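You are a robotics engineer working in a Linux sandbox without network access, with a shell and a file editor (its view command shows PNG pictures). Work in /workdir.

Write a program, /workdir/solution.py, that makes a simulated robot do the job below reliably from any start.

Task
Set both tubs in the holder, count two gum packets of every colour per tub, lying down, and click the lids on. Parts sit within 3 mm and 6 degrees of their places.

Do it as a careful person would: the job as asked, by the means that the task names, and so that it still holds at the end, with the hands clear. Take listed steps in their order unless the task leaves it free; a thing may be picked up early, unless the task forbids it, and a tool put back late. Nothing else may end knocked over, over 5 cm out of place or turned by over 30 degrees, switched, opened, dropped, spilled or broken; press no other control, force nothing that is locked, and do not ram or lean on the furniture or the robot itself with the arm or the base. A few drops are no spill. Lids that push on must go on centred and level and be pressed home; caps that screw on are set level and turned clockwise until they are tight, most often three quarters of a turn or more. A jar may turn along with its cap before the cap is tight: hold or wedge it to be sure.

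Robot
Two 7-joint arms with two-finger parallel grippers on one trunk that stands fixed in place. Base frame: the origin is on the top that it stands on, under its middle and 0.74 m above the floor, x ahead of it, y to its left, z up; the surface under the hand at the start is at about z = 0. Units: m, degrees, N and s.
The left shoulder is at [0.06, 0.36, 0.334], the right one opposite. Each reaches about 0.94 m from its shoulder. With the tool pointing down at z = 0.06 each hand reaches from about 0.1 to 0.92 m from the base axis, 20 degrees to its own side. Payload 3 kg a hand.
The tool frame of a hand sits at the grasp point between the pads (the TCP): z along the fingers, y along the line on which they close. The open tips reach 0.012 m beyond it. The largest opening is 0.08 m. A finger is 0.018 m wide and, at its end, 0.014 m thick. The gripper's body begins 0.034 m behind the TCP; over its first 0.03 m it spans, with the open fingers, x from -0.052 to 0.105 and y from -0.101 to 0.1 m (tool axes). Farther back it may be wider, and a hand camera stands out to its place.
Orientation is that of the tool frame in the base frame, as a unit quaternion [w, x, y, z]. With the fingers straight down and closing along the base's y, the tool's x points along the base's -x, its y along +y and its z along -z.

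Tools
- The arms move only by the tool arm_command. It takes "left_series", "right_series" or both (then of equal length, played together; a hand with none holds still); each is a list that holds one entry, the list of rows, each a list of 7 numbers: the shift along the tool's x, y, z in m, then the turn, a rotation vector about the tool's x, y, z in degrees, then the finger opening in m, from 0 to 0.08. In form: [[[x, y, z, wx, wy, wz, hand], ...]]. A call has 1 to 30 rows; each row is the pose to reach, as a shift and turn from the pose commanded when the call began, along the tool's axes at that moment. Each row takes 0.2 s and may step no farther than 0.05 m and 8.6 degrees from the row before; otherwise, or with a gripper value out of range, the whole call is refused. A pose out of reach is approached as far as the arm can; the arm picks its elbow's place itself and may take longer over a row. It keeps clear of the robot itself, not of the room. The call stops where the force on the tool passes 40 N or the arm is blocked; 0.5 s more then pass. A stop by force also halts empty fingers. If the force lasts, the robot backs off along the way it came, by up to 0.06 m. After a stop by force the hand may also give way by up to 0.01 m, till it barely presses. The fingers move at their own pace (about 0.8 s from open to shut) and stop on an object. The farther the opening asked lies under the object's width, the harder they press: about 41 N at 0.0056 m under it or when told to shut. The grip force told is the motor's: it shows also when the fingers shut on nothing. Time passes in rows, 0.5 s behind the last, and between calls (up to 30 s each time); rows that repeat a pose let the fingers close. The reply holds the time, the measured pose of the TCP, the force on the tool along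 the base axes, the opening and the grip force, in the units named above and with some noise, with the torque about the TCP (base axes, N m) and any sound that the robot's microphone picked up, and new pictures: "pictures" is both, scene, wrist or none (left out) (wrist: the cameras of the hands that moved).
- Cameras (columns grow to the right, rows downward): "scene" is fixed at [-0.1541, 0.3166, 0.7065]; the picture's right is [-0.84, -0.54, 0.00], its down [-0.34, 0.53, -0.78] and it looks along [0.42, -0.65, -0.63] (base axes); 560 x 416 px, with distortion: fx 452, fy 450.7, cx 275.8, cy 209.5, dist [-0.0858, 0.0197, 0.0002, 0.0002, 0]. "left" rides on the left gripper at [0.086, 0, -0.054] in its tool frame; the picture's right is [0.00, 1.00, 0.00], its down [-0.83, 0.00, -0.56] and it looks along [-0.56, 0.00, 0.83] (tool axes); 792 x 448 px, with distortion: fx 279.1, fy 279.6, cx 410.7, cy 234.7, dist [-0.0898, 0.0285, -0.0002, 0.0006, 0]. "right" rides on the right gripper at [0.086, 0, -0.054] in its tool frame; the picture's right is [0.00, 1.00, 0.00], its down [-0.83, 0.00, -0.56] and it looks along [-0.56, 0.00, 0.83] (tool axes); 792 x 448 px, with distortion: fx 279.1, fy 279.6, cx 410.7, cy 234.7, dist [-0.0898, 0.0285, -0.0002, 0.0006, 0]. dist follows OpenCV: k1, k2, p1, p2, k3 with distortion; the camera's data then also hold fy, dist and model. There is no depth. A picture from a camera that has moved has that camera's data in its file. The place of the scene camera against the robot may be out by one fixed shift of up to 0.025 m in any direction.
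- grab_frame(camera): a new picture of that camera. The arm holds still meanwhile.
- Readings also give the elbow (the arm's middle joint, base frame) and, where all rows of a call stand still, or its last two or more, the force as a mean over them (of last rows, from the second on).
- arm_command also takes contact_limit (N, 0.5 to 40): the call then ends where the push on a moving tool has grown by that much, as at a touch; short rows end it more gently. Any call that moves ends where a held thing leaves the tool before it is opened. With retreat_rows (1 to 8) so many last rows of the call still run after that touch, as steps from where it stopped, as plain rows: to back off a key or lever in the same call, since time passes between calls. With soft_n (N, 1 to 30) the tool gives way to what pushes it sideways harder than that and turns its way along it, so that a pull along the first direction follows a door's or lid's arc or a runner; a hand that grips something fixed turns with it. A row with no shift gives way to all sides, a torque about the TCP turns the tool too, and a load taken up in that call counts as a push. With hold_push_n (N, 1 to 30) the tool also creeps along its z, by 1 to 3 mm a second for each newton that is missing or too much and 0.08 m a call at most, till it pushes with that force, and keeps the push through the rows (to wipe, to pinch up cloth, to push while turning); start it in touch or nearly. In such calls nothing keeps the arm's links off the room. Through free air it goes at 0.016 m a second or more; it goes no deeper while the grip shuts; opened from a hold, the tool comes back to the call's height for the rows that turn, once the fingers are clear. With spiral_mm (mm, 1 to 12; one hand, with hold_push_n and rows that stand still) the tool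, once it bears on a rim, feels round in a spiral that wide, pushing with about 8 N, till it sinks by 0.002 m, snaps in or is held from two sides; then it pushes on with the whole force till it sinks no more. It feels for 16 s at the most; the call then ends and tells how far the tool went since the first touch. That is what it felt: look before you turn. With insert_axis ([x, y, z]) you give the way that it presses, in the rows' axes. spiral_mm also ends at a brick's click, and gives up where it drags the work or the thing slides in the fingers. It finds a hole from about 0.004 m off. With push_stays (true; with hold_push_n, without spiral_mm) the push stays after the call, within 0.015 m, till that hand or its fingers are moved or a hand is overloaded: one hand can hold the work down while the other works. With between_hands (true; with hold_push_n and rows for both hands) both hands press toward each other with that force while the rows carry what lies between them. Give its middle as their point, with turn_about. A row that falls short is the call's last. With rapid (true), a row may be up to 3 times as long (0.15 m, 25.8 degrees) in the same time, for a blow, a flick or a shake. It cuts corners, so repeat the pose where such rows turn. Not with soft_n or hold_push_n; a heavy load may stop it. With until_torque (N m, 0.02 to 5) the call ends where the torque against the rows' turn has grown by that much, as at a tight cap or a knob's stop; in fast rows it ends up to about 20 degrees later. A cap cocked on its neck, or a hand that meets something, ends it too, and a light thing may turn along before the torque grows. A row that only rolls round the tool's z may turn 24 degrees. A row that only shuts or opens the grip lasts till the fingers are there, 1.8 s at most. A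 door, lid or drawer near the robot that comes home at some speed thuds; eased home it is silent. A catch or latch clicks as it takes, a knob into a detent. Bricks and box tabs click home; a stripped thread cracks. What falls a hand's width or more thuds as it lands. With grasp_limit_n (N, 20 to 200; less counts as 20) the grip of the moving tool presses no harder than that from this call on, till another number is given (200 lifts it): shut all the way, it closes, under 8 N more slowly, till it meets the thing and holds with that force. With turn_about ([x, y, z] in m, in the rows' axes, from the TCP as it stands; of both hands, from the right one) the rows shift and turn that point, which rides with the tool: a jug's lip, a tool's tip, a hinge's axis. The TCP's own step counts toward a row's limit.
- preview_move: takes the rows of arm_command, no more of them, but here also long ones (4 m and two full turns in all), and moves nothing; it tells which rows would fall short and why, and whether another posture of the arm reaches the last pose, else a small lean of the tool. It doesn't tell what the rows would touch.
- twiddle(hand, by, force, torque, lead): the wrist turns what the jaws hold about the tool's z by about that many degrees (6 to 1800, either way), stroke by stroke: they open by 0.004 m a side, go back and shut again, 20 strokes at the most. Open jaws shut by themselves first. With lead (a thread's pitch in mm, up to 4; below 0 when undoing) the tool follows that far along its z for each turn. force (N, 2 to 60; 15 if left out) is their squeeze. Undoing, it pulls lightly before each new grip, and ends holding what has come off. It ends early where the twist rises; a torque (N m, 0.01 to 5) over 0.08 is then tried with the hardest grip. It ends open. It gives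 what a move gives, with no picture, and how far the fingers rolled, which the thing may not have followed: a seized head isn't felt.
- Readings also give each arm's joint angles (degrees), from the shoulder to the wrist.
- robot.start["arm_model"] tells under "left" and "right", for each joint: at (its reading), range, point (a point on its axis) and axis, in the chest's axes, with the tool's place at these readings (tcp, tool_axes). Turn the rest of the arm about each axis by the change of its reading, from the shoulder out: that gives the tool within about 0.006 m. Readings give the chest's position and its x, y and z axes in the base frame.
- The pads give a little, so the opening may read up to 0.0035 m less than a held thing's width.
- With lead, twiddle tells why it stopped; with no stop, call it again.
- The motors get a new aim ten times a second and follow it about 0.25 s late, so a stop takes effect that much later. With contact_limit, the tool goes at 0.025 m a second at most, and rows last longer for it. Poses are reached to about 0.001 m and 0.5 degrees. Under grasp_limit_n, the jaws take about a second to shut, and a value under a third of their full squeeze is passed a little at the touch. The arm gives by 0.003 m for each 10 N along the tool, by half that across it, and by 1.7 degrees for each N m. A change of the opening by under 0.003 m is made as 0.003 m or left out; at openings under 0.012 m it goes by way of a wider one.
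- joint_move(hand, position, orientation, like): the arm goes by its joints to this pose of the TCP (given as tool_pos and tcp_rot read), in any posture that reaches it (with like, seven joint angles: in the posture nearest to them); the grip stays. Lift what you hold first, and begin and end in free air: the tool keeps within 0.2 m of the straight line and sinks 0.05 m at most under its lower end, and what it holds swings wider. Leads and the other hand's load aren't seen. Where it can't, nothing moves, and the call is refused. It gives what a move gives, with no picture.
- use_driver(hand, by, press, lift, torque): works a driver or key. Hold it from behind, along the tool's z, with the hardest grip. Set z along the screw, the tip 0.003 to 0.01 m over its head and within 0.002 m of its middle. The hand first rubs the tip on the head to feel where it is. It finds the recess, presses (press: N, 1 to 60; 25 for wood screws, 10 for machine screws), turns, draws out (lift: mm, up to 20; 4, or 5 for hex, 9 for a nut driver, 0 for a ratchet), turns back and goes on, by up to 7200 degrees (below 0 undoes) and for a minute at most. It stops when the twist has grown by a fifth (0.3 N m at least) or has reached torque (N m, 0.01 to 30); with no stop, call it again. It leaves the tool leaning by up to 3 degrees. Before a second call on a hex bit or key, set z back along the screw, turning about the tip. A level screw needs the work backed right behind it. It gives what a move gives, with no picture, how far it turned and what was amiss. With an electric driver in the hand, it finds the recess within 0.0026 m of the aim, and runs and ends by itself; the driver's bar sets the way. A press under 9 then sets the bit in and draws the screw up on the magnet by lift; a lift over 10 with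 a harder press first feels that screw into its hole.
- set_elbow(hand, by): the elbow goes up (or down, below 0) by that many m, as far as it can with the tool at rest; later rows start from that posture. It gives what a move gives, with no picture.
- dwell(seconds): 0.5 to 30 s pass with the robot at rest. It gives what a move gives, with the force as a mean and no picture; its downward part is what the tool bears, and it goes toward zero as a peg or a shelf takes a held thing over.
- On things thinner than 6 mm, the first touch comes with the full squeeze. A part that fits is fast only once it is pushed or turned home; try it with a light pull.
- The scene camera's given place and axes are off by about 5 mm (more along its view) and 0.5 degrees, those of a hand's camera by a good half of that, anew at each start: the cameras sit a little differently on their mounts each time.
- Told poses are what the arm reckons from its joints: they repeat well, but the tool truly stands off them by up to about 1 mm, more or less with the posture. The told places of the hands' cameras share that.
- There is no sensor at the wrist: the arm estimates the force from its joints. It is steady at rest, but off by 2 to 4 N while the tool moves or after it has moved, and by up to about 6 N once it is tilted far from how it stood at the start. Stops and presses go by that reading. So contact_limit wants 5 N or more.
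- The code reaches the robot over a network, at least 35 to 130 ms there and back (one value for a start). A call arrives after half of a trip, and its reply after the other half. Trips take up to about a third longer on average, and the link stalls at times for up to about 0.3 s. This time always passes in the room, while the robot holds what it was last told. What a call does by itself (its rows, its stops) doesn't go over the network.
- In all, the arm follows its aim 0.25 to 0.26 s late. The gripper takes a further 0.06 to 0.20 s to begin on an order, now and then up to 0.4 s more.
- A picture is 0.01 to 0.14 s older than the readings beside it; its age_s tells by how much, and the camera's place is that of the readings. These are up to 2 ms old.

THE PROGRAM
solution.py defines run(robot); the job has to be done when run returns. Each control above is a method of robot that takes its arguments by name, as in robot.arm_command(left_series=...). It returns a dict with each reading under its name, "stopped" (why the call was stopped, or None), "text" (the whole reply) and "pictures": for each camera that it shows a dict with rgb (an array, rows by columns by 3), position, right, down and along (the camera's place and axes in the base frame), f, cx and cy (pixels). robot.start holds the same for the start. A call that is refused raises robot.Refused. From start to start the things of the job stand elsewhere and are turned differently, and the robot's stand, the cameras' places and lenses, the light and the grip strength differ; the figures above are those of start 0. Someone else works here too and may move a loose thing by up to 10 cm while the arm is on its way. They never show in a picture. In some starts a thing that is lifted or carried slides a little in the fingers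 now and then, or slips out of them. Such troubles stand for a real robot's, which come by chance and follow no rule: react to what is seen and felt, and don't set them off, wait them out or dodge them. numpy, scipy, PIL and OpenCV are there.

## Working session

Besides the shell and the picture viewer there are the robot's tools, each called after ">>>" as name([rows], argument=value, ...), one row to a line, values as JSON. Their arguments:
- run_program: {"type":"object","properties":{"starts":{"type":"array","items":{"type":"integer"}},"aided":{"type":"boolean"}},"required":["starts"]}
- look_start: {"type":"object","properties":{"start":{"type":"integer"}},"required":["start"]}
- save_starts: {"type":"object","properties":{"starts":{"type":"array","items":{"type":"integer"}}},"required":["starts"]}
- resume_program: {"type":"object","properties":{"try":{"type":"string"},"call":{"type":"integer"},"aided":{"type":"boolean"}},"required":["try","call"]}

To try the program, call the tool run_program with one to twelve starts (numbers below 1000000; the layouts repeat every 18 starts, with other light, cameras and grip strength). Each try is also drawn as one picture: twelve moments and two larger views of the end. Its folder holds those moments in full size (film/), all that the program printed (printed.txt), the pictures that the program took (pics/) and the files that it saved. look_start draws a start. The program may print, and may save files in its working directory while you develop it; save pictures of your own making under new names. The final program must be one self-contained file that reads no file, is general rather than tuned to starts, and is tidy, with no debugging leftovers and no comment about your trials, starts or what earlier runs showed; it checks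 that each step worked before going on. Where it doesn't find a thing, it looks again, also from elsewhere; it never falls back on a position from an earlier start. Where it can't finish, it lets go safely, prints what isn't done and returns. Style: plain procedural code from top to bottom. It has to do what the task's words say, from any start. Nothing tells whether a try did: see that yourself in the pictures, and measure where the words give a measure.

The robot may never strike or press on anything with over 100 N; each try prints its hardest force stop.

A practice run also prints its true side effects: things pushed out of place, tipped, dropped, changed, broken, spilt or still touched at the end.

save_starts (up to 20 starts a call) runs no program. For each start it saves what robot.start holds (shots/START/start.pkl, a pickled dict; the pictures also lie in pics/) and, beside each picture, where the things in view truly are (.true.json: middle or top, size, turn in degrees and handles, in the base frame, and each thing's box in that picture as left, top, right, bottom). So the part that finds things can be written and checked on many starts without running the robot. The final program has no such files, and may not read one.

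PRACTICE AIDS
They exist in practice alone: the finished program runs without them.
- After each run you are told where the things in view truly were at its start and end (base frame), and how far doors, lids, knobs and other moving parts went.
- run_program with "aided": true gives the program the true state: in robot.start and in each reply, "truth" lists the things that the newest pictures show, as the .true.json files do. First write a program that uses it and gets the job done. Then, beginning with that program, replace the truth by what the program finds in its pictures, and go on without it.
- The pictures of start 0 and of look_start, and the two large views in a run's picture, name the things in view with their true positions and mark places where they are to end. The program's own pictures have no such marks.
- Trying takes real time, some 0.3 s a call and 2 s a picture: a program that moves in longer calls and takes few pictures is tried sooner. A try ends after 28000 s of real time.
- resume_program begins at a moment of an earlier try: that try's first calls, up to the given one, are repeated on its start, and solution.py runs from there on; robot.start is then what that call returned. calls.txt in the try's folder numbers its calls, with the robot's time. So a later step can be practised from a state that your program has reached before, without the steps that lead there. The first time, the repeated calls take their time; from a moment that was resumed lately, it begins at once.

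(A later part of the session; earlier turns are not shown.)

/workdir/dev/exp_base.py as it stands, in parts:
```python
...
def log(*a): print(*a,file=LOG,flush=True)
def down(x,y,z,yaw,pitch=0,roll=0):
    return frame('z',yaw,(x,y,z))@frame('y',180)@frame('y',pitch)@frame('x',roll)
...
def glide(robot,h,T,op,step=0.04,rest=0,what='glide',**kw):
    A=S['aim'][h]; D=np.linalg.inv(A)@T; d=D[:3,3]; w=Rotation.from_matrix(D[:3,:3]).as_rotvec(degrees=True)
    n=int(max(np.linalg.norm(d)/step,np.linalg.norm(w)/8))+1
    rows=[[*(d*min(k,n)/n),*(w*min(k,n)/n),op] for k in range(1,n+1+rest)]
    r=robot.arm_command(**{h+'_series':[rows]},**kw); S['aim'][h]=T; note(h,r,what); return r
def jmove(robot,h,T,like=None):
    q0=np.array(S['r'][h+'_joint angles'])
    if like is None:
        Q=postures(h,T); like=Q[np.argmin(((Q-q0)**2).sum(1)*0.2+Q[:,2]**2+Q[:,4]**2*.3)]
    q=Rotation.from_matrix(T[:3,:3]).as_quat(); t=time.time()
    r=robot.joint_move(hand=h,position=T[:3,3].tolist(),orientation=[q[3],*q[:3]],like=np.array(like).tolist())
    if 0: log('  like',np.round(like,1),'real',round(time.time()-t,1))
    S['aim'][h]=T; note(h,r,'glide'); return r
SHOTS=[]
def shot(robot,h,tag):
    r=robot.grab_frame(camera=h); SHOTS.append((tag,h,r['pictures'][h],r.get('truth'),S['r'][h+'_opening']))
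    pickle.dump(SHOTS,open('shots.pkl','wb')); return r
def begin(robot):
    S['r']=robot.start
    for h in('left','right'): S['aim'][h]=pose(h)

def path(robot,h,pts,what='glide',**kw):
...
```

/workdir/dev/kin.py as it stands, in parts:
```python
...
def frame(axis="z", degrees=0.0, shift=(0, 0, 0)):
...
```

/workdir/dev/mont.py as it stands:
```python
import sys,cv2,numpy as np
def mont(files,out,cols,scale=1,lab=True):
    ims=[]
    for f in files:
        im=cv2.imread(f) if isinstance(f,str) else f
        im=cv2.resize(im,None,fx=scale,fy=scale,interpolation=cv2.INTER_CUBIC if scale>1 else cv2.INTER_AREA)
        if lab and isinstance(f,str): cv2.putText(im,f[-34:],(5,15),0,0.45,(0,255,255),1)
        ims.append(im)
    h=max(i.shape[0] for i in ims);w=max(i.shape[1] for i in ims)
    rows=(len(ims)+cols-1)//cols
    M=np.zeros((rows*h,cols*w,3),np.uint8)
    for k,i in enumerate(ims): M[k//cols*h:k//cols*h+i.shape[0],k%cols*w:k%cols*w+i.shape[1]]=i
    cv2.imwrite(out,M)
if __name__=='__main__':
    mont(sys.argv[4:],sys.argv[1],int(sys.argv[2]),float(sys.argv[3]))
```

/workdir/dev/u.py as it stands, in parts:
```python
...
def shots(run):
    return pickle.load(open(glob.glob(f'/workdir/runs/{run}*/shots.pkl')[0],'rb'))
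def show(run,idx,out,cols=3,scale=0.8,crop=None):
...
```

```bash
cd /workdir; for s in 5 23 41; do echo == $s; grep -v '^at\|^lean' runs/008_start$s/log.txt | awk '/^    \[/{last=$0; n++; if(n==4||n==8)print; next} /lid|press|pull|close/{print substr($0,1,130)}' ; done; for s in 59; do echo == $s;  awk '/^    \[/{n++; if(n==4||n==8)print}' runs/008_start$s/log.txt; done;  echo == 77; awk '/^    \[/{n++; if(n<=16)print; next} /lower|sweep|nudge/{print substr($0,1,100)}' runs/008_start77/log.txt
```

```text
== 5
    [(16, -1, 22, 1, 180), (16, 1, -19, -13, 180), (31, -3, -24, -4, 90), (31, -1, 22, 12, 90), (41, 1, 1, 90, 0)]
glide right 140.4 [0.2696, 0.0229, 0.1312] F [-1.3, -0.5, -1.3] op 0.0281 0.1  {'right hand out of reach, appro': 'row 4 (row 4: j
glide right 141.2 [0.2686, 0.0309, 0.1286] F [0.8, -0.6, -1.5] op 0.0281 0.1  {'right hand out of reach, appro': 'row 1 (row 1: jo
glide right 141.9 [0.2674, 0.0414, 0.1241] F [-0.2, 1.3, -1.1] op 0.0281 0.0  {'right hand out of reach, appro': 'row 1 (row 1: jo
glide right 144.2 [0.2667, 0.0466, 0.123] F [0.3, -0.5, -2.1] op 0.0 1.8  {'right hand out of reach, appro': 'row 1 (row 1: joint 
glide right 145.0 [0.2661, 0.0436, 0.1229] F [-0.9, 0.2, -0.9] op 0.0 1.4  {'right hand out of reach, appro': 'row 1 (row 1: joint
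glide right 145.8 [0.266, 0.0439, 0.1219] F [-1.2, -0.4, 0.1] op 0.0 1.6  {'right hand out of reach, appro': 'row 1 (row 1: joint 
glide right 147.8 [0.266, 0.042, 0.1199] F [1.0, -0.7, 0.2] op 0.012 0.1  {'right hand out of reach, appro': 'row 1 (row 1: joint 
glide right 148.5 [0.2659, 0.0408, 0.1188] F [0.5, -1.0, 0.4] op 0.012 0.0  {'right hand out of reach, appro': 'row 1 (row 1: join
glide right 149.8 [0.2655, 0.039, 0.1187] F [0.2, -0.8, 0.8] op 0.0279 0.0  {'right hand out of reach, appro': 'row 1 (row 1: join
    [(16, -2, 24, 1, 180), (16, 1, -22, -12, 180), (25, 3, 5, -2, 30), (31, -4, 29, 11, 90), (31, -3, -26, -4, 90), (41, -1, 0, 90, 0)]
glide right 151.0 [0.2653, 0.0373, 0.1207] F [0.9, 0.5, -1.0] op 0.08 0.0  {'right hand out of reach, appro': 'row 1 (row 1: joint
glide right 152.0 [0.2584, 0.0382, 0.1232] F [1.2, 0.0, -2.2] op 0.08 0.0  {'right hand out of reach, appro': 'row 2 (row 2: joint
glide right 152.9 [0.2472, 0.039, 0.1262] F [1.1, -0.8, -1.8] op 0.08 0.1  {'right hand out of reach, appro': 'row 2 (row 2: joint
glide right 154.5 [0.2033, 0.0455, 0.1142] F [1.5, 0.4, -1.1] op 0.08 0.1  {'right hand out of reach, appro': 'row 5 (row 5: joint
lid down right 157.8 [0.1406, 0.0589, 0.0353] F [0.1, -1.1, -1.9] op 0.08 0.0 stopped in row 1 (right hand): the force on the tool
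close right 159.3 [0.1406, 0.0586, 0.0355] F [-0.7, 0.1, -1.7] op 0.0 19.8  {}
glide right 160.4 [0.1408, 0.0577, 0.0768] F [0.3, -0.4, -2.9] op 0.0 20.0  {'right hand out of reach, appro': 'row 2 (row 2: join
glide right 161.2 [0.1617, 0.0501, 0.0841] F [-0.5, 0.8, -1.8] op 0.0 19.5  {'right hand out of reach, appro': 'row 1 (row 1: join
glide right 162.0 [0.1888, 0.0417, 0.0882] F [-0.8, -1.5, -2.3] op 0.0 19.6  {'right hand out of reach, appro': 'row 1 (row 1: joi
== 23
    [(16, 2, 16, -1, 180), (23, 1, -32, -1, 90), (23, 3, 32, 0, 90), (24, -1, 16, -7, 0), (41, -1, 1, 90, 0)]
glide right 142.7 [0.2521, 0.294, 0.089] F [-0.4, -0.8, 0.8] op 0.0283 0.1  {'right hand out of reach, appro': "row 2 (row 2: the 
    [(16, 2, 14, -1, 180), (23, 1, -32, 0, 90), (23, 2, 32, 0, 90), (24, -1, 18, 1, 0), (24, 3, -13, 1, 0), (41, -1, 0, 90, 0)]
lid down right 162.9 [0.1397, 0.058, 0.0181] F [0.7, -0.8, 1.9] op 0.0798 0.0  {}
close right 164.6 [0.1396, 0.058, 0.0182] F [0.6, -0.8, 2.0] op 0.057 32.5  {}
lid touch right 171.3 [0.2697, 0.0213, 0.092] F [-0.4, -0.7, -0.1] op 0.057 31.5 stopped in row 9 (right hand): the force on the t
press right 172.6 [0.2698, 0.0214, 0.0915] F [-0.3, -0.7, 3.3] op 0.057 32.1  {}
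press right 173.7 [0.2699, 0.0219, 0.0909] F [-0.1, -0.8, 6.5] op 0.057 32.0  {}
press right 174.9 [0.27, 0.022, 0.089] F [-0.2, -1.0, 7.8] op 0.057 32.0  {}
press right 176.1 [0.2701, 0.0224, 0.0883] F [0.2, -1.0, 8.7] op 0.057 31.9  {}
press right 177.2 [0.2699, 0.0222, 0.0882] F [0.6, 0.0, 11.7] op 0.057 31.7  {}
press right 178.4 [0.2699, 0.0224, 0.088] F [0.6, -0.2, 15.0] op 0.057 32.3  {}
press right 179.6 [0.2698, 0.0228, 0.0879] F [0.5, -1.0, 20.7] op 0.057 31.7  {}
press right 180.7 [0.27, 0.0232, 0.0879] F [0.4, -2.2, 24.0] op 0.057 32.0  {}
press right 181.9 [0.2702, 0.0232, 0.0878] F [-0.2, -1.4, 26.9] op 0.057 32.3  {}
pull right 184.8 [0.2697, 0.0212, 0.103] F [-0.3, -0.2, -2.1] op 0.057 32.3  {}
lid touch right 187.3 [0.2699, 0.0218, 0.0886] F [-0.4, -0.5, 1.9] op 0.057 31.3 stopped in row 10 (right hand): the force on the 
== 41
    [(16, -1, 10, -2, 180), (20, 2, -10, -2, 26), (21, -1, 26, -1, 33), (28, -2, -28, 0, 108), (41, -1, 1, 90, 0)]
glide right 151.3 [0.2521, 0.2938, 0.0907] F [-1.2, -1.1, 0.3] op 0.0283 0.0  {'right hand out of reach, appro': "row 2 (row 2: th
    [(16, -2, 10, -1, 180), (16, 1, -11, -1, 0), (21, -2, 27, 0, 32), (29, -3, -27, 0, 106), (30, 2, -16, 1, 90), (41, -1, 2, 90, 0)]
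lid down right 172.1 [0.1386, 0.0589, 0.0199] F [-1.3, 0.5, 0.2] op 0.08 0.1  {}
close right 173.8 [0.1389, 0.059, 0.0199] F [-1.1, 0.5, 0.2] op 0.057 43.2  {}
lid touch right 180.2 [0.2695, 0.0218, 0.0939] F [-1.4, 1.3, 2.5] op 0.057 43.2 stopped in row 8 (right hand): the force on the to
press right 181.4 [0.2694, 0.0219, 0.0934] F [-1.2, 0.5, 5.9] op 0.057 42.9  {}
press right 182.6 [0.2694, 0.022, 0.0925] F [-0.8, 0.5, 8.7] op 0.057 43.2  {}
press right 183.7 [0.2693, 0.0222, 0.0916] F [-0.6, 1.3, 9.2] op 0.057 42.9  {}
press right 184.8 [0.2693, 0.0222, 0.0902] F [-0.9, 1.0, 9.6] op 0.057 43.7  {}
press right 186.0 [0.2694, 0.0224, 0.0897] F [-1.5, 1.6, 12.6] op 0.057 43.2  {}
press right 187.1 [0.2696, 0.0226, 0.0897] F [-1.6, 0.9, 16.0] op 0.057 43.4  {}
press right 188.3 [0.2697, 0.0231, 0.0894] F [-1.8, -0.2, 22.0] op 0.057 42.8  {}
press right 189.4 [0.2696, 0.0236, 0.0892] F [-0.6, 0.1, 24.8] op 0.057 42.8  {}
press right 190.6 [0.2694, 0.0238, 0.0892] F [-0.9, 1.1, 27.5] op 0.057 42.9  {}
pull right 193.4 [0.2697, 0.0215, 0.1049] F [-0.1, 0.6, -1.0] op 0.057 43.1  {}
lid touch right 195.9 [0.2695, 0.0215, 0.0903] F [0.3, 1.4, 1.8] op 0.057 43.1 stopped in row 10 (right hand): the force on the to
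== 59
    [(23, -1, -22, 0, 90), (23, 1, -1, 0, 90), (23, 1, 22, 2, 90), (41, 1, 1, 90, 0), (44, 3, 24, 6, 90)]
    [(23, -1, -24, 0, 90), (23, 1, -2, 0, 90), (23, 1, 22, 1, 90), (23, 3, -15, 4, 90), (41, 1, 0, 90, 0), (43, 2, 29, 0, 74)]
== 77
lower right 50.8 [0.2706, 0.0306, 0.0409] F [-1.0, -2.1, 0.7] op 0.0073 22.1  {}
    [(23, 1, 8, 0, 89), (42, 1, 3, 90, 1)]
sweep right 54.1 [0.2707, 0.0175, 0.0414] F [-0.2, 0.7, -0.2] op 0.0162 0.0  {}
    [(23, 1, 1, 0, 90), (41, 1, 0, 90, 0)]
lower right 65.1 [0.2706, 0.0301, 0.0553] F [-0.1, -1.2, 8.5] op 0.0077 21.6  {}
    [(23, 1, 1, 0, 90), (23, 1, 10, 0, 90), (41, 1, 2, 90, 0)]
nudge right 70.7 [0.2703, 0.0241, 0.0478] F [-1.1, -0.9, 0.4] op 0.0 15.7  {}
    [(23, 1, -1, 0, 90), (23, 1, 8, 0, 90), (41, 1, 0, 90, 0)]
lower right 81.2 [0.2711, 0.016, 0.0578] F [-3.0, -3.6, 26.3] op 0.0073 21.8  {}
    [(23, 1, 1, 0, 90), (23, 1, 8, 0, 90), (41, 1, 0, 90, 0), (43, 1, -5, 0, 95)]
nudge right 87.8 [0.2703, 0.0188, 0.0476] F [0.2, 0.5, -0.8] op 0.0071 22.6  {}
    [(16, 1, -16, 0, 0), (16, 1, 26, 0, 0), (23, 1, -1, 0, 90), (41, 1, 1, 90, 0)]
lower right 99.6 [0.2703, 0.034, 0.0488] F [1.1, 0.5, 0.1] op 0.0073 21.7  {}
    [(17, 1, 27, 1, 6), (22, 1, -16, 0, 6), (27, 1, 2, 0, 80), (33, -1, 13, 0, 95), (45, 1, 5, 90, 6)]
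sweep right 102.9 [0.2705, 0.0177, 0.0491] F [-0.4, 0.3, -0.2] op 0.0163 0.1  {}
    [(16, 1, -26, 0, 0), (16, 1, 24, 0, 0), (21, -1, 4, 0, 145), (21, 1, -10, 0, 144), (41, 1, 0, 90, 0)]
lower right 113.9 [0.2704, 0.0289, 0.0569] F [-1.7, -1.0, 0.1] op 0.0073 21.9  {}
    [(16, 1, -26, 0, 0), (16, 1, 26, 0, 0), (21, -1, 4, 0, 145), (21, 1, -10, 0, 144), (41, 1, 0, 90, 0)]
nudge right 119.0 [0.27, 0.0244, 0.0558] F [-0.9, -1.6, -0.4] op 0.0 15.2  {}
    [(16, 1, -26, 0, 0), (16, 1, 26, 0, 0), (21, -1, 4, 0, 145), (21, 1, -10, 0, 144), (41, 1, 0, 90, 0)]
lower right 129.6 [0.2704, 0.0141, 0.0572] F [0.0, -0.9, -0.1] op 0.0073 21.7  {}
    [(16, 1, -26, 0, 0), (16, 1, 26, 0, 0), (21, -1, -10, 0, 144), (21, -1, 4, 0, 145), (38, 1, -7, 0, 80), (41, 1, 0, 90, 0)]
nudge right 134.2 [0.271, 0.0197, 0.0587] F [-2.5, -0.1, 7.3] op 0.0 15.8  {}
    [(16, 1, 26, 0, 0), (16, 2, -26, 0, 0), (21, 1, -8, 0, 152), (23, -1, 11, 0, 86), (32, 1, 3, 0, 64), (41, 1, 0, 90, 0)]
lower right 146.0 [0.2707, 0.0289, 0.0586] F [-0.9, 0.1, 7.2] op 0.0073 21.3  {}
    [(16, 1, 26, 0, 0), (16, 2, -26, 0, 0), (22, -1, 11, 0, 36), (23, 2, -12, 0, 123), (26, 3, 3, 0, 36), (41, 1, 0, 90, 0)]
nudge right 152.6 [0.2703, 0.0247, 0.0559] F [-1.1, -0.5, 0.9] op 0.0 16.0  {}
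    [(16, 1, 26, 0, 0), (16, 2, -26, 0, 0), (22, -1, 11, 0, 39), (22, 2, -11, 0, 135), (27, 3, 5, 0, 39), (41, 1, 0, 90, 0)]
lower right 164.8 [0.2701, 0.0143, 0.0568] F [-1.3, -0.8, 0.9] op 0.0 17.3  {}
    [(16, 1, 26, 0, 0), (16, 2, -26, 0, 0), (22, -1, 11, 0, 39), (22, 2, -11, 0, 135), (27, 3, 5, 0, 39), (41, 1, 0, 90, 0)]
nudge right 169.7 [0.2703, 0.0183, 0.0551] F [-0.6, 0.5, 0.3] op 0.0 17.5  {}
    [(16, 1, 26, 0, 0), (16, 2, -26, 0, 0), (22, -1, 11, 0, 39), (22, 2, -11, 0, 135), (27, 3, 5, 0, 39), (41, 1, 0, 90, 0)]
```

```bash
cd /workdir; ls runs/002_start5/pics | head -30; python - <<'EOF'
import sys; sys.path.insert(0,'dev')
from u import *
S=shots('008_start41'); print([(k,s[0]) for k,s in enumerate(S)])
show('008_start41',[8,9,11,12,14,15],'v/a.png',2,1.0)
for k in range(11,17):
    print(S[k][0],[(t['name'],t['centre'],t['size'],t['yaw'],t['tilt']) for t in S[k][3] if 'packet' not in t['name'] and abs(t['centre'][1])<0.06])
print({t['name']:t['size'] for s in S for t in s[3]})
EOF
tail -22 runs/008_start41/log.txt | cut -c1-300 | head -8
```

```text
000_left.json
000_left.png
000_right.json
000_right.png
000_scene.json
000_scene.png
[(0, 'in'), (1, 'in'), (2, 'in'), (3, 'in'), (4, 'in'), (5, 'in'), (6, 'in'), (7, 'in'), (8, 'lid hover'), (9, 'lid low'), (10, 'lid closed'), (11, 'lid held'), (12, 'lid over'), (13, 'lid touch'), (14, 'lid pressed'), (15, 'lid pulled'), (16, 'lid on')]
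lid held [('clear gum tub', [0.27, 0.023, 0.041], [0.078, 0.058, 0.066], 90.0, 0)]
lid over [('clear gum tub', [0.27, 0.023, 0.041], [0.078, 0.058, 0.066], 90.0, 0)]
lid touch [('clear gum tub', [0.27, 0.023, 0.041], [0.078, 0.058, 0.066], 90.0, 0)]
lid pressed [('clear gum tub', [0.269, 0.022, 0.041], [0.078, 0.058, 0.066], 90.0, 0)]
lid pulled [('clear gum tub', [0.27, 0.021, 0.041], [0.078, 0.058, 0.066], 90.0, 0)]
lid on [('clear gum tub', [0.27, 0.021, 0.041], [0.078, 0.058, 0.066], 90.0, 0)]
{'clear gum tub': [0.078, 0.058, 0.066], 'thick gum packet': [0.046, 0.021, 0.008]}
left_mean force: [0.46, -0.81, 0.32]
left_wrist_torque: [-0.04, 0.09, 0.0]
left_opening: 0.08
left_gripper_force: 0.0
left_joint angles: [-48.0, -24.0, -6.3, 140.7, -2.8, 63.1, -2.6]
left_elbow: [0.0169, 0.326, 0.6562]
right_tool_pos: [0.2694, 0.0238, 0.0892]
right_tcp_rot: [0.0, -0.707, 0.707, -0.002]
```

View /workdir/v/a.png

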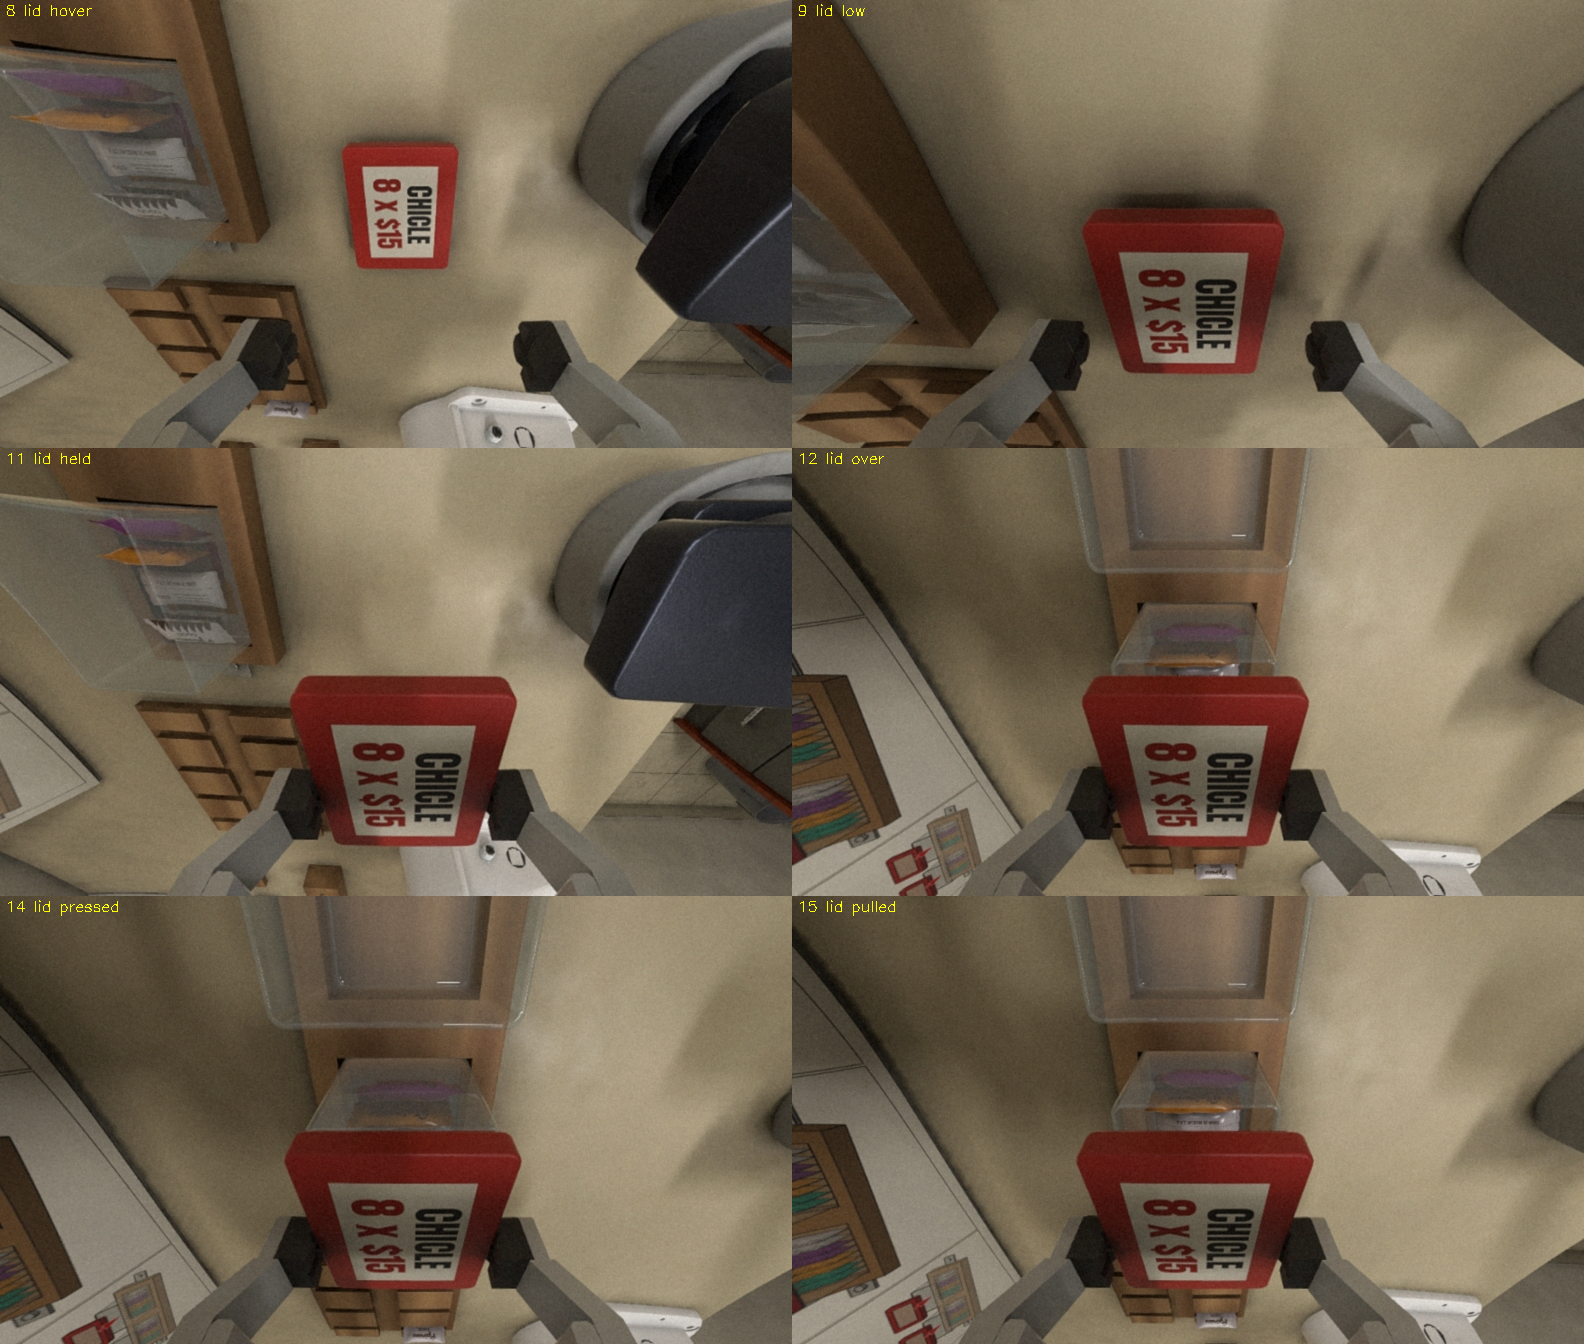

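```bash
cd /workdir; cat > dev/exp4.py <<'EOF'
import os
def inside(r,py): log('   ',sorted([(round((t['centre'][1]-py)*1000),round((t['centre'][0]-.2705)*1000),round(t['centre'][2]*1000),int(t['yaw']),t['tilt']) for t in r['truth'] if abs(t['centre'][1]-py)<0.045 and abs(t['centre'][0]-.27)<.04]))
def run(robot):
    K=int(os.getcwd().split('start')[-1])//18
    begin(robot)
    for h in('left','right'):
        T=S['aim'][h].copy();T[2,3]=0.38;glide(robot,h,T,0.08)
    jmove(robot,'left',down(0.3,0.7,0.35,50))
    HX,HY=0.2705,-0.0305
    h='right'
    if K==1:
        for y,z in((0.036,0.2),(-0.06,0.15),(0.03,0.15),(0.12,0.15),(0.03,0.25),(-0.07,0.25)):
            jmove(robot,h,down(0.40+0.3*(z-0.1),y,z+0.03,0,pitch=-10)); glide(robot,h,S['aim'][h],0.08,rest=1); shot(robot,h,'card')
    for (x,y,a),py in(((0.473,-0.271,-84+180),HY-0.052),((0.362,0.022,-7),HY+0.052)):
        jmove(robot,h,down(x,y,0.30,a))
        glide(robot,h,down(x,y,0.052,a),0.08,step=0.03)
        glide(robot,h,S['aim'][h],0.0,grasp_limit_n=20)
        glide(robot,h,down(x,y,0.16,a),0.0)
        jmove(robot,h,down(HX,py,0.16,90))
        glide(robot,h,down(HX,py,0.08,90),0.0,rest=2)
        glide(robot,h,down(HX,py,0.052,90),0.0,contact_limit=8,what='insert')
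        glide(robot,h,S['aim'][h],0.08)
        glide(robot,h,down(HX,py,0.2,90),0.08)
    py=HY+0.052
    jmove(robot,h,down(HX,py,0.14,0))
    glide(robot,h,down(HX,py,0.14,0),0.028)
    packs=[(0.331,0.249,1),(0.331,0.203,1),(0.332,0.157,1),(0.253,0.248,1),(0.253,0.202,1),(0.254,0.156,1),(0.330,0.295,1),(0.285,-0.229,-10)]
    A=0.007; zg=(0.034,0.036,0.034,0.032)[K%4]
    seq=[(A,),(-.004,A),(-.004,A),(-.004,A,-A),(.004,-A),(.004,-A),(.004,-A,A),(-.004,)]
    for k,(x,y,a) in enumerate(packs):
        if k==7: jmove(robot,h,down(x,y,0.13,a))
        glide(robot,h,down(x,y,0.13,a),0.028)
        glide(robot,h,down(x,y,zg,a),0.028,step=0.025)
        glide(robot,h,S['aim'][h],0.0)
        glide(robot,h,down(x,y,0.13,a),0.0)
        if k==7: jmove(robot,h,down(HX,py,0.13,0))
        glide(robot,h,down(HX,py+seq[k][0],0.115,0),0.0,rest=2); shot(robot,h,'over')
        P=lambda dy,dz=0: down(HX,py+dy,0.0475+dz,0)
        r=path(robot,h,[(P(seq[k][0],0.02),0,0.02),(P(seq[k][0]),0,0.007)]+[(P(d),0,0.004) for d in seq[k][1:]]+[(P(seq[k][-1]),0,1)],what='lower')
        r=glide(robot,h,S['aim'][h],0.0115,rest=2); inside(r,py)
        r=glide(robot,h,P(seq[k][-1],0.07),0.0115)
        r=glide(robot,h,down(HX,py,0.13,0),0.028,pictures='wrist'); inside(r,py); SHOTS.append(('in',h,r['pictures'][h],r['truth'],0.028))
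    for (x,y,a),py in(((0.143,0.054,94),HY+0.052),((0.399,-0.411,27),HY-0.052)):
        glide(robot,h,down(*S['aim'][h][:2,3],0.2,0),0.08)
        jmove(robot,h,down(x,y,0.17,a))
        glide(robot,h,down(x,y,0.10,a),0.08,rest=2); shot(robot,h,'lid hover')
        glide(robot,h,down(x,y,0.03,a),0.08,rest=2)
        glide(robot,h,down(x,y,(0.015,0.018)[K%2],a),0.08,contact_limit=6,what='lid down')
        glide(robot,h,S['aim'][h],0.0,what='close',grasp_limit_n=(200,30)[K//2%2]); shot(robot,h,'lid closed')
        glide(robot,h,down(x,y,0.13,a),0.0,rest=2); shot(robot,h,'lid held')
        jmove(robot,h,down(HX,py,0.13,90))
        glide(robot,h,down(HX,py,0.105,90),0.0,rest=2); shot(robot,h,'lid over')
        glide(robot,h,down(HX,py,0.075,90),0.0,contact_limit=5,what='lid touch',step=0.002); shot(robot,h,'lid touch')
        if py<HY:
            glide(robot,h,S['aim'][h],0.08); glide(robot,h,down(HX,py,0.13,90),0.08,rest=2); shot(robot,h,'lid loose')
            glide(robot,h,S['aim'][h],0.0)
            glide(robot,h,down(HX,py,0.11,90),0.0)
            glide(robot,h,down(HX,py,0.08,90),0.0,contact_limit=5,what='tip touch',step=0.002)
        for k in range(10):
            T=S['aim'][h].copy();T[2,3]-=0.0015
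            r=glide(robot,h,T,0.0,rest=2,what='press')
            if r[h+'_ft_force'][2]>30: break
        shot(robot,h,'lid pressed')
        if py>HY:
            T=S['aim'][h].copy();T[2,3]+=0.02
            r=glide(robot,h,T,0.0,rest=2,what='pull',step=0.003); inside(r,py); shot(robot,h,'lid pulled')
            glide(robot,h,down(HX,py,0.075,90),0.0,contact_limit=5,what='lid touch',step=0.002)
            glide(robot,h,S['aim'][h],0.08)
        glide(robot,h,down(HX,py,0.17,90),0.08,rest=2); r=shot(robot,h,'lid on'); inside(r,py)
    jmove(robot,h,down(HX+0.0,HY,0.17,0,pitch=0)); glide(robot,h,down(HX+0.1,HY,0.13,180,pitch=-10)@frame('z',0),0.08,rest=2) if 0 else 0
    glide(robot,h,down(HX-0.06,HY,0.13,0,pitch=-15),0.08,rest=2); shot(robot,h,'side')
EOF
cat dev/kin.py dev/exp_base.py dev/exp4.py > solution.py; python -c "
import sys; sys.path.insert(0,'/workdir')
import os; os.chdir('/tmp/t')
from solution import *
print(down(0,0,0,0,pitch=-10)[:3,2], down(0,0,0,0,pitch=22)[:3,2])"
```

```text
[ 0.17364818  0.         -0.98480775] [-0.37460659  0.         -0.92718385]
```

```bash
cd /workdir; sed -i 's/0.40+0.3\*(z-0.1)/0.46+0.45*(z-0.1)/' dev/exp4.py; cat dev/kin.py dev/exp_base.py dev/exp4.py > solution.py
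```

```text
(no output)
```

>>> run_program(starts=[5,23,41], aided=true)

```text
start 5: the program ran to its end; ended at 254 s after 174 calls; force stops 1, the hardest at 40 N; side effects: none; picture: runs/009_start5/film.png
truly, at the start (base frame, m): clear gum tub middle [0.362, 0.022, 0.033], turned -7.0 degrees; thick gum packet middle [0.208, -0.215, 0.019], turned -10.0 degrees; thick gum packet middle [0.2, -0.261, 0.019], turned -10.0 degrees; thick gum packet middle [0.254, 0.156, 0.019], turned 1.0 degrees; thick gum packet middle [0.331, 0.249, 0.019], turned 1.0 degrees; thick gum packet middle [0.331, 0.203, 0.019], turned 1.0 degrees; thick gum packet middle [0.332, 0.157, 0.019], turned 1.0 degrees; thick gum packet middle [0.252, 0.294, 0.019], turned 1.0 degrees; thick gum packet middle [0.253, 0.248, 0.019], turned 1.0 degrees; clear gum tub middle [0.473, -0.271, 0.033], turned -84.0 degrees; thick gum packet middle [0.184, -0.351, 0.019], turned -10.0 degrees; thick gum packet middle [0.261, -0.365, 0.019], turned -10.0 degrees; thick gum packet middle [0.285, -0.229, 0.019], turned -10.0 degrees; thick gum packet middle [0.277, -0.274, 0.019], turned -10.0 degrees; thick gum packet middle [0.192, -0.306, 0.019], turned -10.0 degrees; thick gum packet middle [0.269, -0.319, 0.019], turned -10.0 degrees
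truly, at the end (base frame, m): clear gum tub middle [0.401, -0.411, 0.048], turned 27.0 degrees; thick gum packet middle [0.208, -0.216, 0.019], turned -10.0 degrees; thick gum packet middle [0.2, -0.261, 0.019], turned -10.0 degrees; thick gum packet middle [0.387, -0.419, 0.029], turned -63.0 degrees; thick gum packet middle [0.429, -0.397, 0.029], turned -63.0 degrees; thick gum packet middle [0.423, -0.402, 0.029], turned -63.0 degrees; thick gum packet middle [0.41, -0.409, 0.023], turned -63.0 degrees; thick gum packet middle [0.252, 0.293, 0.019], turned 1.0 degrees; thick gum packet middle [0.373, -0.425, 0.029], turned -63.0 degrees; clear gum tub middle [0.271, -0.082, 0.041], turned -89.0 degrees; thick gum packet middle [0.261, -0.365, 0.019], turned -10.0 degrees; thick gum packet middle [0.396, -0.416, 0.036], turned -63.0 degrees; thick gum packet middle [0.277, -0.274, 0.019], turned -10.0 degrees; thick gum packet middle [0.269, -0.32, 0.019], turned -10.0 degrees; thick gum packet middle [0.38, -0.422, 0.029], turned -63.0 degrees; thick gum packet middle [0.41, -0.408, 0.037], turned -63.0 degrees

start 23: the program ran to its end; ended at 272 s after 192 calls; force stops 1, the hardest at 40 N; side effects: none; picture: runs/009_start23/film.png
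truly, at the start (base frame, m): clear gum tub middle [0.362, 0.022, 0.033], turned -7.0 degrees; thick gum packet middle [0.208, -0.215, 0.019], turned -10.0 degrees; thick gum packet middle [0.2, -0.261, 0.019], turned -10.0 degrees; thick gum packet middle [0.254, 0.156, 0.019], turned 1.0 degrees; thick gum packet middle [0.331, 0.249, 0.019], turned 1.0 degrees; thick gum packet middle [0.331, 0.203, 0.019], turned 1.0 degrees; thick gum packet middle [0.332, 0.157, 0.019], turned 1.0 degrees; thick gum packet middle [0.252, 0.294, 0.019], turned 1.0 degrees; thick gum packet middle [0.253, 0.248, 0.019], turned 1.0 degrees; clear gum tub middle [0.473, -0.271, 0.033], turned -84.0 degrees; thick gum packet middle [0.184, -0.351, 0.019], turned -10.0 degrees; thick gum packet middle [0.261, -0.365, 0.019], turned -10.0 degrees; thick gum packet middle [0.285, -0.229, 0.019], turned -10.0 degrees; thick gum packet middle [0.277, -0.274, 0.019], turned -10.0 degrees; thick gum packet middle [0.192, -0.306, 0.019], turned -10.0 degrees; thick gum packet middle [0.269, -0.319, 0.019], turned -10.0 degrees
truly, at the end (base frame, m): clear gum tub middle [0.401, -0.411, 0.048], turned 27.0 degrees; thick gum packet middle [0.208, -0.215, 0.019], turned -10.0 degrees; thick gum packet middle [0.2, -0.261, 0.019], turned -10.0 degrees; thick gum packet middle [0.409, -0.409, 0.031], turned -62.0 degrees; thick gum packet middle [0.43, -0.397, 0.029], turned -62.0 degrees; thick gum packet middle [0.422, -0.4, 0.029], turned -63.0 degrees; thick gum packet middle [0.409, -0.406, 0.023], turned -63.0 degrees; thick gum packet middle [0.252, 0.293, 0.019], turned 1.0 degrees; thick gum packet middle [0.379, -0.422, 0.023], turned -63.0 degrees; clear gum tub middle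 [0.269, -0.083, 0.041], turned -90.0 degrees; thick gum packet middle [0.261, -0.365, 0.019], turned -10.0 degrees; thick gum packet middle [0.38, -0.421, 0.031], turned -62.0 degrees; thick gum packet middle [0.277, -0.274, 0.019], turned -10.0 degrees; thick gum packet middle [0.192, -0.306, 0.019], turned -10.0 degrees; thick gum packet middle [0.269, -0.319, 0.019], turned -10.0 degrees; thick gum packet middle [0.396, -0.416, 0.029], turned -62.0 degrees

start 41: the program ran to its end; ended at 244 s after 172 calls; force stops 0; side effects: none; picture: runs/009_start41/film.png
truly, at the start (base frame, m): clear gum tub middle [0.362, 0.022, 0.033], turned -7.0 degrees; thick gum packet middle [0.208, -0.215, 0.019], turned -10.0 degrees; thick gum packet middle [0.2, -0.261, 0.019], turned -10.0 degrees; thick gum packet middle [0.254, 0.156, 0.019], turned 1.0 degrees; thick gum packet middle [0.331, 0.249, 0.019], turned 1.0 degrees; thick gum packet middle [0.331, 0.203, 0.019], turned 1.0 degrees; thick gum packet middle [0.332, 0.157, 0.019], turned 1.0 degrees; thick gum packet middle [0.252, 0.294, 0.019], turned 1.0 degrees; thick gum packet middle [0.253, 0.248, 0.019], turned 1.0 degrees; clear gum tub middle [0.473, -0.271, 0.033], turned -84.0 degrees; thick gum packet middle [0.184, -0.351, 0.019], turned -10.0 degrees; thick gum packet middle [0.261, -0.365, 0.019], turned -10.0 degrees; thick gum packet middle [0.285, -0.229, 0.019], turned -10.0 degrees; thick gum packet middle [0.277, -0.274, 0.019], turned -10.0 degrees; thick gum packet middle [0.192, -0.306, 0.019], turned -10.0 degrees; thick gum packet middle [0.269, -0.319, 0.019], turned -10.0 degrees
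truly, at the end (base frame, m): clear gum tub middle [0.27, 0.021, 0.041], turned 90.0 degrees; thick gum packet middle [0.208, -0.215, 0.019], turned -10.0 degrees; thick gum packet middle [0.2, -0.261, 0.019], turned -10.0 degrees; thick gum packet middle [0.272, 0.008, 0.023], turned 0.0 degrees; thick gum packet middle [0.272, 0.053, 0.023], turned 0.0 degrees; thick gum packet middle [0.271, 0.045, 0.023], turned 0.0 degrees; thick gum packet middle [0.273, 0.037, 0.023], turned 0.0 degrees; thick gum packet middle [0.252, 0.293, 0.019], turned 1.0 degrees; thick gum packet middle [0.271, -0.009, 0.023], turned 1.0 degrees; clear gum tub middle [0.271, -0.081, 0.041], turned -90.0 degrees; thick gum packet middle [0.261, -0.365, 0.019], turned -10.0 degrees; thick gum packet middle [0.272, 0.016, 0.023], turned 0.0 degrees; thick gum packet middle [0.277, -0.274, 0.019], turned -10.0 degrees; thick gum packet middle [0.269, -0.319, 0.019], turned -10.0 degrees; thick gum packet middle [0.272, -0.001, 0.023], turned 1.0 degrees; thick gum packet middle [0.273, 0.028, 0.023], turned 0.0 degrees
```

```bash
cd /workdir; for s in 5 23 41; do echo == $s; awk '/^    \[/{n++; if(n==16)print; next} /^lower/{next} {print}' runs/009_start$s/log.txt | sed 's/stopped in row.*changed by as[ a-z]*/STOP/; s/right //' | cut -c1-170 | head -34; done
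```

```text
== 5
insert 17.9 [0.2702, -0.0822, 0.0598] F [0.3, -1.3, -0.8] op 0.0577 19.5 STOP{}
insert 34.6 [0.2702, 0.0221, 0.0597] F [-1.0, -1.8, 1.9] op 0.0577 19.3 STOP{}
    [(-30, -1, 23, 0, 90), (-13, -1, 23, 0, 90), (-4, 1, 30, 0, 100), (2, -1, 41, 90, 0), (12, 1, 16, 0, 180), (26, 1, 23, 0, 90), (34, -2, 23, 0, 90)]
lid down 167.6 [0.1426, 0.0541, 0.0316] F [-1.3, -1.1, -1.0] op 0.0796 0.0 STOP{}
close 169.1 [0.1425, 0.0542, 0.0319] F [-1.9, -1.2, -0.4] op 0.0 19.9  {}
lid touch 177.1 [0.2707, 0.0215, 0.0755] F [-0.5, -0.1, 0.4] op 0.0 19.1  {}
press 178.3 [0.2704, 0.0219, 0.0738] F [-0.4, -0.2, -0.5] op 0.0 19.7  {}
press 179.5 [0.2706, 0.0216, 0.0718] F [0.0, -0.3, -0.1] op 0.0 19.2  {}
press 180.6 [0.2704, 0.0215, 0.0706] F [0.6, 0.3, -0.6] op 0.0 20.0  {}
press 181.8 [0.2702, 0.0216, 0.0688] F [0.5, 0.2, -0.5] op 0.0 19.8  {}
press 182.9 [0.2703, 0.0216, 0.068] F [0.6, 1.1, -0.4] op 0.0 20.2  {}
press 184.1 [0.2706, 0.0218, 0.0663] F [-0.6, 0.5, -1.1] op 0.0 19.9  {}
press 185.2 [0.2703, 0.0217, 0.064] F [0.5, 1.0, -1.4] op 0.0 19.5  {}
press 186.4 [0.2704, 0.0217, 0.0632] F [0.5, 0.2, -2.0] op 0.0 19.9  {}
press 187.5 [0.2704, 0.0217, 0.0616] F [1.1, 0.0, -1.6] op 0.0 19.3  {}
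press 188.7 [0.2703, 0.0218, 0.0599] F [0.6, 0.3, -0.4] op 0.0 19.5  {}
pull 191.1 [0.2702, 0.0214, 0.0802] F [1.7, -0.2, -1.8] op 0.0 20.0  {}
lid touch 192.4 [0.2704, 0.022, 0.0755] F [0.0, -0.2, -1.8] op 0.0 19.3  {}
glide 211.1 [0.4007, -0.4112, 0.0793] F [0.3, -1.0, -1.9] op 0.026 0.0 stopped in row 2 (right hand): the force on the tool passed its limit  {}
lid down 212.1 [0.4012, -0.4115, 0.0788] F [0.1, 0.3, -0.6] op 0.026 0.1 STOP{}
close 213.4 [0.4011, -0.4111, 0.0785] F [1.4, 0.6, -0.3] op 0.0 18.0  {}
lid touch 221.9 [0.2706, -0.0821, 0.075] F [0.7, -0.3, 0.1] op 0.0 17.5  {}
tip touch 235.9 [0.2702, -0.0824, 0.08] F [1.1, -0.3, -0.9] op 0.0 19.3  {}
press 237.1 [0.2705, -0.0823, 0.0785] F [0.9, -0.2, -0.7] op 0.0 18.7  {}
press 238.2 [0.2704, -0.0823, 0.0769] F [0.4, -0.1, -1.6] op 0.0 19.4  {}
press 239.4 [0.2701, -0.0823, 0.0757] F [-0.1, 0.5, -0.8] op 0.0 19.2  {}
press 240.6 [0.2702, -0.0824, 0.0738] F [-0.6, 0.8, 0.1] op 0.0 19.7  {}
press 241.7 [0.2704, -0.0824, 0.0726] F [-0.4, 1.5, 0.2] op 0.0 20.0  {}
press 242.9 [0.2703, -0.0823, 0.0711] F [-0.3, 1.4, -0.6] op 0.0 19.0  {}
press 244.0 [0.2706, -0.0823, 0.0696] F [0.7, 2.1, -0.4] op 0.0 19.3  {}
press 245.2 [0.2703, -0.0825, 0.0679] F [0.6, 1.6, -0.5] op 0.0 19.1  {}
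press 246.3 [0.2704, -0.0824, 0.0668] F [0.3, 1.7, -0.7] op 0.0 19.7  {}
press 247.5 [0.2704, -0.0824, 0.0651] F [0.1, 1.5, -0.3] op 0.0 19.2  {}
== 23
insert 35.2 [0.2704, -0.0824, 0.0592] F [-1.3, -0.1, -0.1] op 0.0577 18.3 STOP{}
insert 51.9 [0.2706, 0.0216, 0.0601] F [-0.5, -0.4, 1.0] op 0.0577 19.1 STOP{}
    [(-26, 1, 16, 0, 180), (-22, 2, 24, 0, 0), (1, 1, 41, 90, 0), (10, -1, 16, 0, 180), (10, 3, 24, 0, 0), (24, 1, 23, 0, 90), (32, 1, 23, 0, 90)]
lid down 186.6 [0.1427, 0.0549, 0.0309] F [-3.3, 0.5, 1.6] op 0.08 0.1 STOP{}
close 188.1 [0.1424, 0.0545, 0.031] F [-2.0, 0.0, 3.7] op 0.0 24.6  {}
lid touch 196.0 [0.2706, 0.0213, 0.0747] F [-1.3, -1.3, 0.5] op 0.0 23.7  {}
press 197.3 [0.2706, 0.0214, 0.0736] F [-2.0, -1.2, 0.3] op 0.0 23.4  {}
press 198.4 [0.2706, 0.0214, 0.0716] F [-1.5, -0.5, 0.7] op 0.0 23.9  {}
press 199.6 [0.2706, 0.0213, 0.0707] F [-1.1, -0.5, 0.8] op 0.0 24.4  {}
press 200.8 [0.2707, 0.0215, 0.0689] F [-0.9, -0.2, 0.8] op 0.0 24.0  {}
press 201.9 [0.2706, 0.0216, 0.0675] F [-0.6, 0.1, 1.0] op 0.0 23.8  {}
press 203.1 [0.2706, 0.0215, 0.066] F [-0.7, -0.1, 0.9] op 0.0 24.0  {}
press 204.2 [0.2706, 0.0216, 0.0647] F [-0.6, 0.3, 0.5] op 0.0 24.3  {}
press 205.4 [0.2707, 0.0216, 0.0635] F [-0.5, 0.1, 0.5] op 0.0 24.4  {}
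press 206.6 [0.2707, 0.0216, 0.0616] F [-0.6, 0.1, 0.8] op 0.0 23.8  {}
press 207.7 [0.2706, 0.0217, 0.0601] F [-0.5, -0.3, 1.0] op 0.0 24.0  {}
pull 210.2 [0.2701, 0.0215, 0.0799] F [0.0, 0.0, -1.4] op 0.0 23.5  {}
lid touch 211.5 [0.2701, 0.0216, 0.0751] F [0.0, 0.4, 0.8] op 0.0 24.2  {}
glide 229.7 [0.4014, -0.4108, 0.0806] F [-0.6, -1.0, 3.4] op 0.0269 0.1 stopped in row 2 (right hand): the force on the tool passed its limit  {}
lid down 230.7 [0.4014, -0.4111, 0.0805] F [-1.6, -0.9, 1.5] op 0.0269 0.1 STOP{}
close 232.0 [0.4014, -0.411, 0.0804] F [-1.2, -0.6, 0.2] op 0.0 25.3  {}
lid touch 240.5 [0.2705, -0.0827, 0.0753] F [-0.4, -0.6, 1.5] op 0.0 24.9  {}
tip touch 254.5 [0.2702, -0.0824, 0.0801] F [-0.7, -0.2, 1.6] op 0.0 25.0  {}
press 255.7 [0.2701, -0.0823, 0.0787] F [-0.3, 0.5, 2.0] op 0.0 25.2  {}
press 256.9 [0.2701, -0.0824, 0.0772] F [-0.5, 0.3, 1.7] op 0.0 25.2  {}
press 258.0 [0.2702, -0.0824, 0.0755] F [-0.2, 0.6, 1.4] op 0.0 24.6  {}
press 259.2 [0.2702, -0.0822, 0.0743] F [-0.6, 0.8, 1.6] op 0.0 25.2  {}
press 260.4 [0.2701, -0.0821, 0.0723] F [-0.2, 0.4, 1.7] op 0.0 25.4  {}
press 261.5 [0.2701, -0.0823, 0.0714] F [-0.1, 0.7, 1.1] op 0.0 24.3  {}
press 262.7 [0.2702, -0.0824, 0.0695] F [0.8, 0.3, 1.1] op 0.0 24.9  {}
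press 263.9 [0.2701, -0.0823, 0.068] F [0.6, 0.7, 1.0] op 0.0 24.7  {}
press 265.0 [0.2707, -0.0824, 0.0665] F [0.1, 0.4, 0.7] op 0.0 24.8  {}
press 266.2 [0.2704, -0.0822, 0.0653] F [-0.3, 0.1, 0.6] op 0.0 25.0  {}
== 41
insert 18.3 [0.2703, -0.0824, 0.0598] F [-2.0, -0.1, 1.9] op 0.0577 17.2 STOP{}
insert 35.6 [0.2704, 0.022, 0.0602] F [-1.1, 0.9, 1.7] op 0.0578 17.2 STOP{}
    [(-30, -1, 23, 0, 90), (-13, -1, 23, 0, 90), (-4, -1, 23, 0, 90), (1, -1, 41, 90, 0), (16, 1, 23, 0, 90), (24, -2, 23, 0, 90), (32, -1, 23, 0, 90)]
lid down 171.6 [0.1429, 0.0536, 0.0149] F [-4.5, 0.1, 4.1] op 0.0796 0.0  {}
close 173.8 [0.143, 0.0536, 0.0153] F [-2.7, -0.3, 2.0] op 0.0574 25.9  {}
lid touch 181.0 [0.2708, 0.0218, 0.0868] F [-1.3, 0.5, 1.7] op 0.0574 25.1 STOP{}
press 182.2 [0.2703, 0.0218, 0.0867] F [-1.3, 0.4, 4.2] op 0.0574 25.1  {}
press 183.3 [0.2704, 0.022, 0.0865] F [-2.0, -1.0, 9.0] op 0.0574 25.4  {}
press 184.5 [0.2706, 0.0223, 0.0865] F [-2.4, -1.6, 11.7] op 0.0574 25.7  {}
press 185.6 [0.2707, 0.0223, 0.0864] F [-1.9, -0.5, 15.9] op 0.0574 24.7  {}
press 186.8 [0.2708, 0.0224, 0.0847] F [-0.4, 1.0, 13.1] op 0.0576 26.4  {}
press 187.9 [0.2708, 0.0225, 0.0842] F [-1.7, -0.9, 18.4] op 0.0575 25.9  {}
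press 189.1 [0.2709, 0.0226, 0.0833] F [-1.5, -1.8, 19.6] op 0.0575 26.3  {'heard': 'snap'}
press 190.2 [0.2709, 0.0226, 0.0833] F [-1.8, -2.0, 21.8] op 0.0575 25.8  {}
press 191.4 [0.271, 0.0227, 0.083] F [-2.6, -3.3, 26.4] op 0.0576 25.9  {}
press 192.5 [0.2709, 0.0229, 0.0819] F [-2.5, -3.0, 26.7] op 0.0576 26.6  {}
pull 195.0 [0.2701, 0.0213, 0.0918] F [-0.7, 1.8, -2.0] op 0.0575 25.6  {}
lid touch 197.0 [0.2702, 0.0213, 0.0819] F [-1.4, 0.0, 0.7] op 0.0575 26.1 STOP{}
lid down 209.8 [0.3989, -0.4103, 0.0152] F [-1.8, 0.0, 1.6] op 0.0794 0.0  {}
close 211.8 [0.3989, -0.4103, 0.0151] F [-1.8, -0.1, 1.7] op 0.0574 25.2  {}
lid touch 219.6 [0.2706, -0.0823, 0.0865] F [-0.9, 2.1, 2.1] op 0.0574 25.0 STOP{}
tip touch 228.6 [0.2707, -0.0821, 0.0969] F [-0.9, -0.9, 1.1] op 0.0 11.8 STOP{'heard': 'snap'}
press 229.8 [0.2708, -0.082, 0.0967] F [-1.4, -1.7, 5.7] op 0.0 12.0  {}
press 230.9 [0.2706, -0.0819, 0.0967] F [-0.4, -1.7, 8.2] op 0.0 12.9  {}
press 232.1 [0.2711, -0.0819, 0.0966] F [-2.6, -1.1, 11.3] op 0.0 12.2  {}
press 233.2 [0.2712, -0.0817, 0.0965] F [-1.9, -1.8, 16.5] op 0.0 12.8  {}
press 234.4 [0.2717, -0.0816, 0.0965] F [-2.3, -2.2, 19.4] op 0.0 12.4  {}
press 235.5 [0.2717, -0.0813, 0.0964] F [-1.4, -2.8, 24.8] op 0.0 12.7  {}
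press 236.7 [0.2715, -0.0809, 0.0962] F [-1.5, -3.4, 27.6] op 0.0 12.5  {}
press 237.8 [0.2718, -0.0807, 0.0961] F [-3.2, -3.2, 33.5] op 0.0 12.2  {}
```

```bash
cd /workdir; python - <<'EOF'
import sys; sys.path.insert(0,'dev')
from u import *
S=shots('009_start23'); print([(k,s[0]) for k,s in enumerate(S)])
ims=[cv2.rotate(S[k][2]['rgb'][:,:,::-1].copy(),cv2.ROTATE_180) for k in (0,1,2,4)]
mont(ims,'v/a.png',2)
EOF
```

```text
[(0, 'card'), (1, 'card'), (2, 'card'), (3, 'card'), (4, 'card'), (5, 'card'), (6, 'over'), (7, 'in'), (8, 'over'), (9, 'in'), (10, 'over'), (11, 'in'), (12, 'over'), (13, 'in'), (14, 'over'), (15, 'in'), (16, 'over'), (17, 'in'), (18, 'over'), (19, 'in'), (20, 'over'), (21, 'in'), (22, 'lid hover'), (23, 'lid closed'), (24, 'lid held'), (25, 'lid over'), (26, 'lid touch'), (27, 'lid pressed'), (28, 'lid pulled'), (29, 'lid on'), (30, 'lid hover'), (31, 'lid closed'), (32, 'lid held'), (33, 'lid over'), (34, 'lid touch'), (35, 'lid loose'), (36, 'lid pressed'), (37, 'lid on'), (38, 'side')]
```

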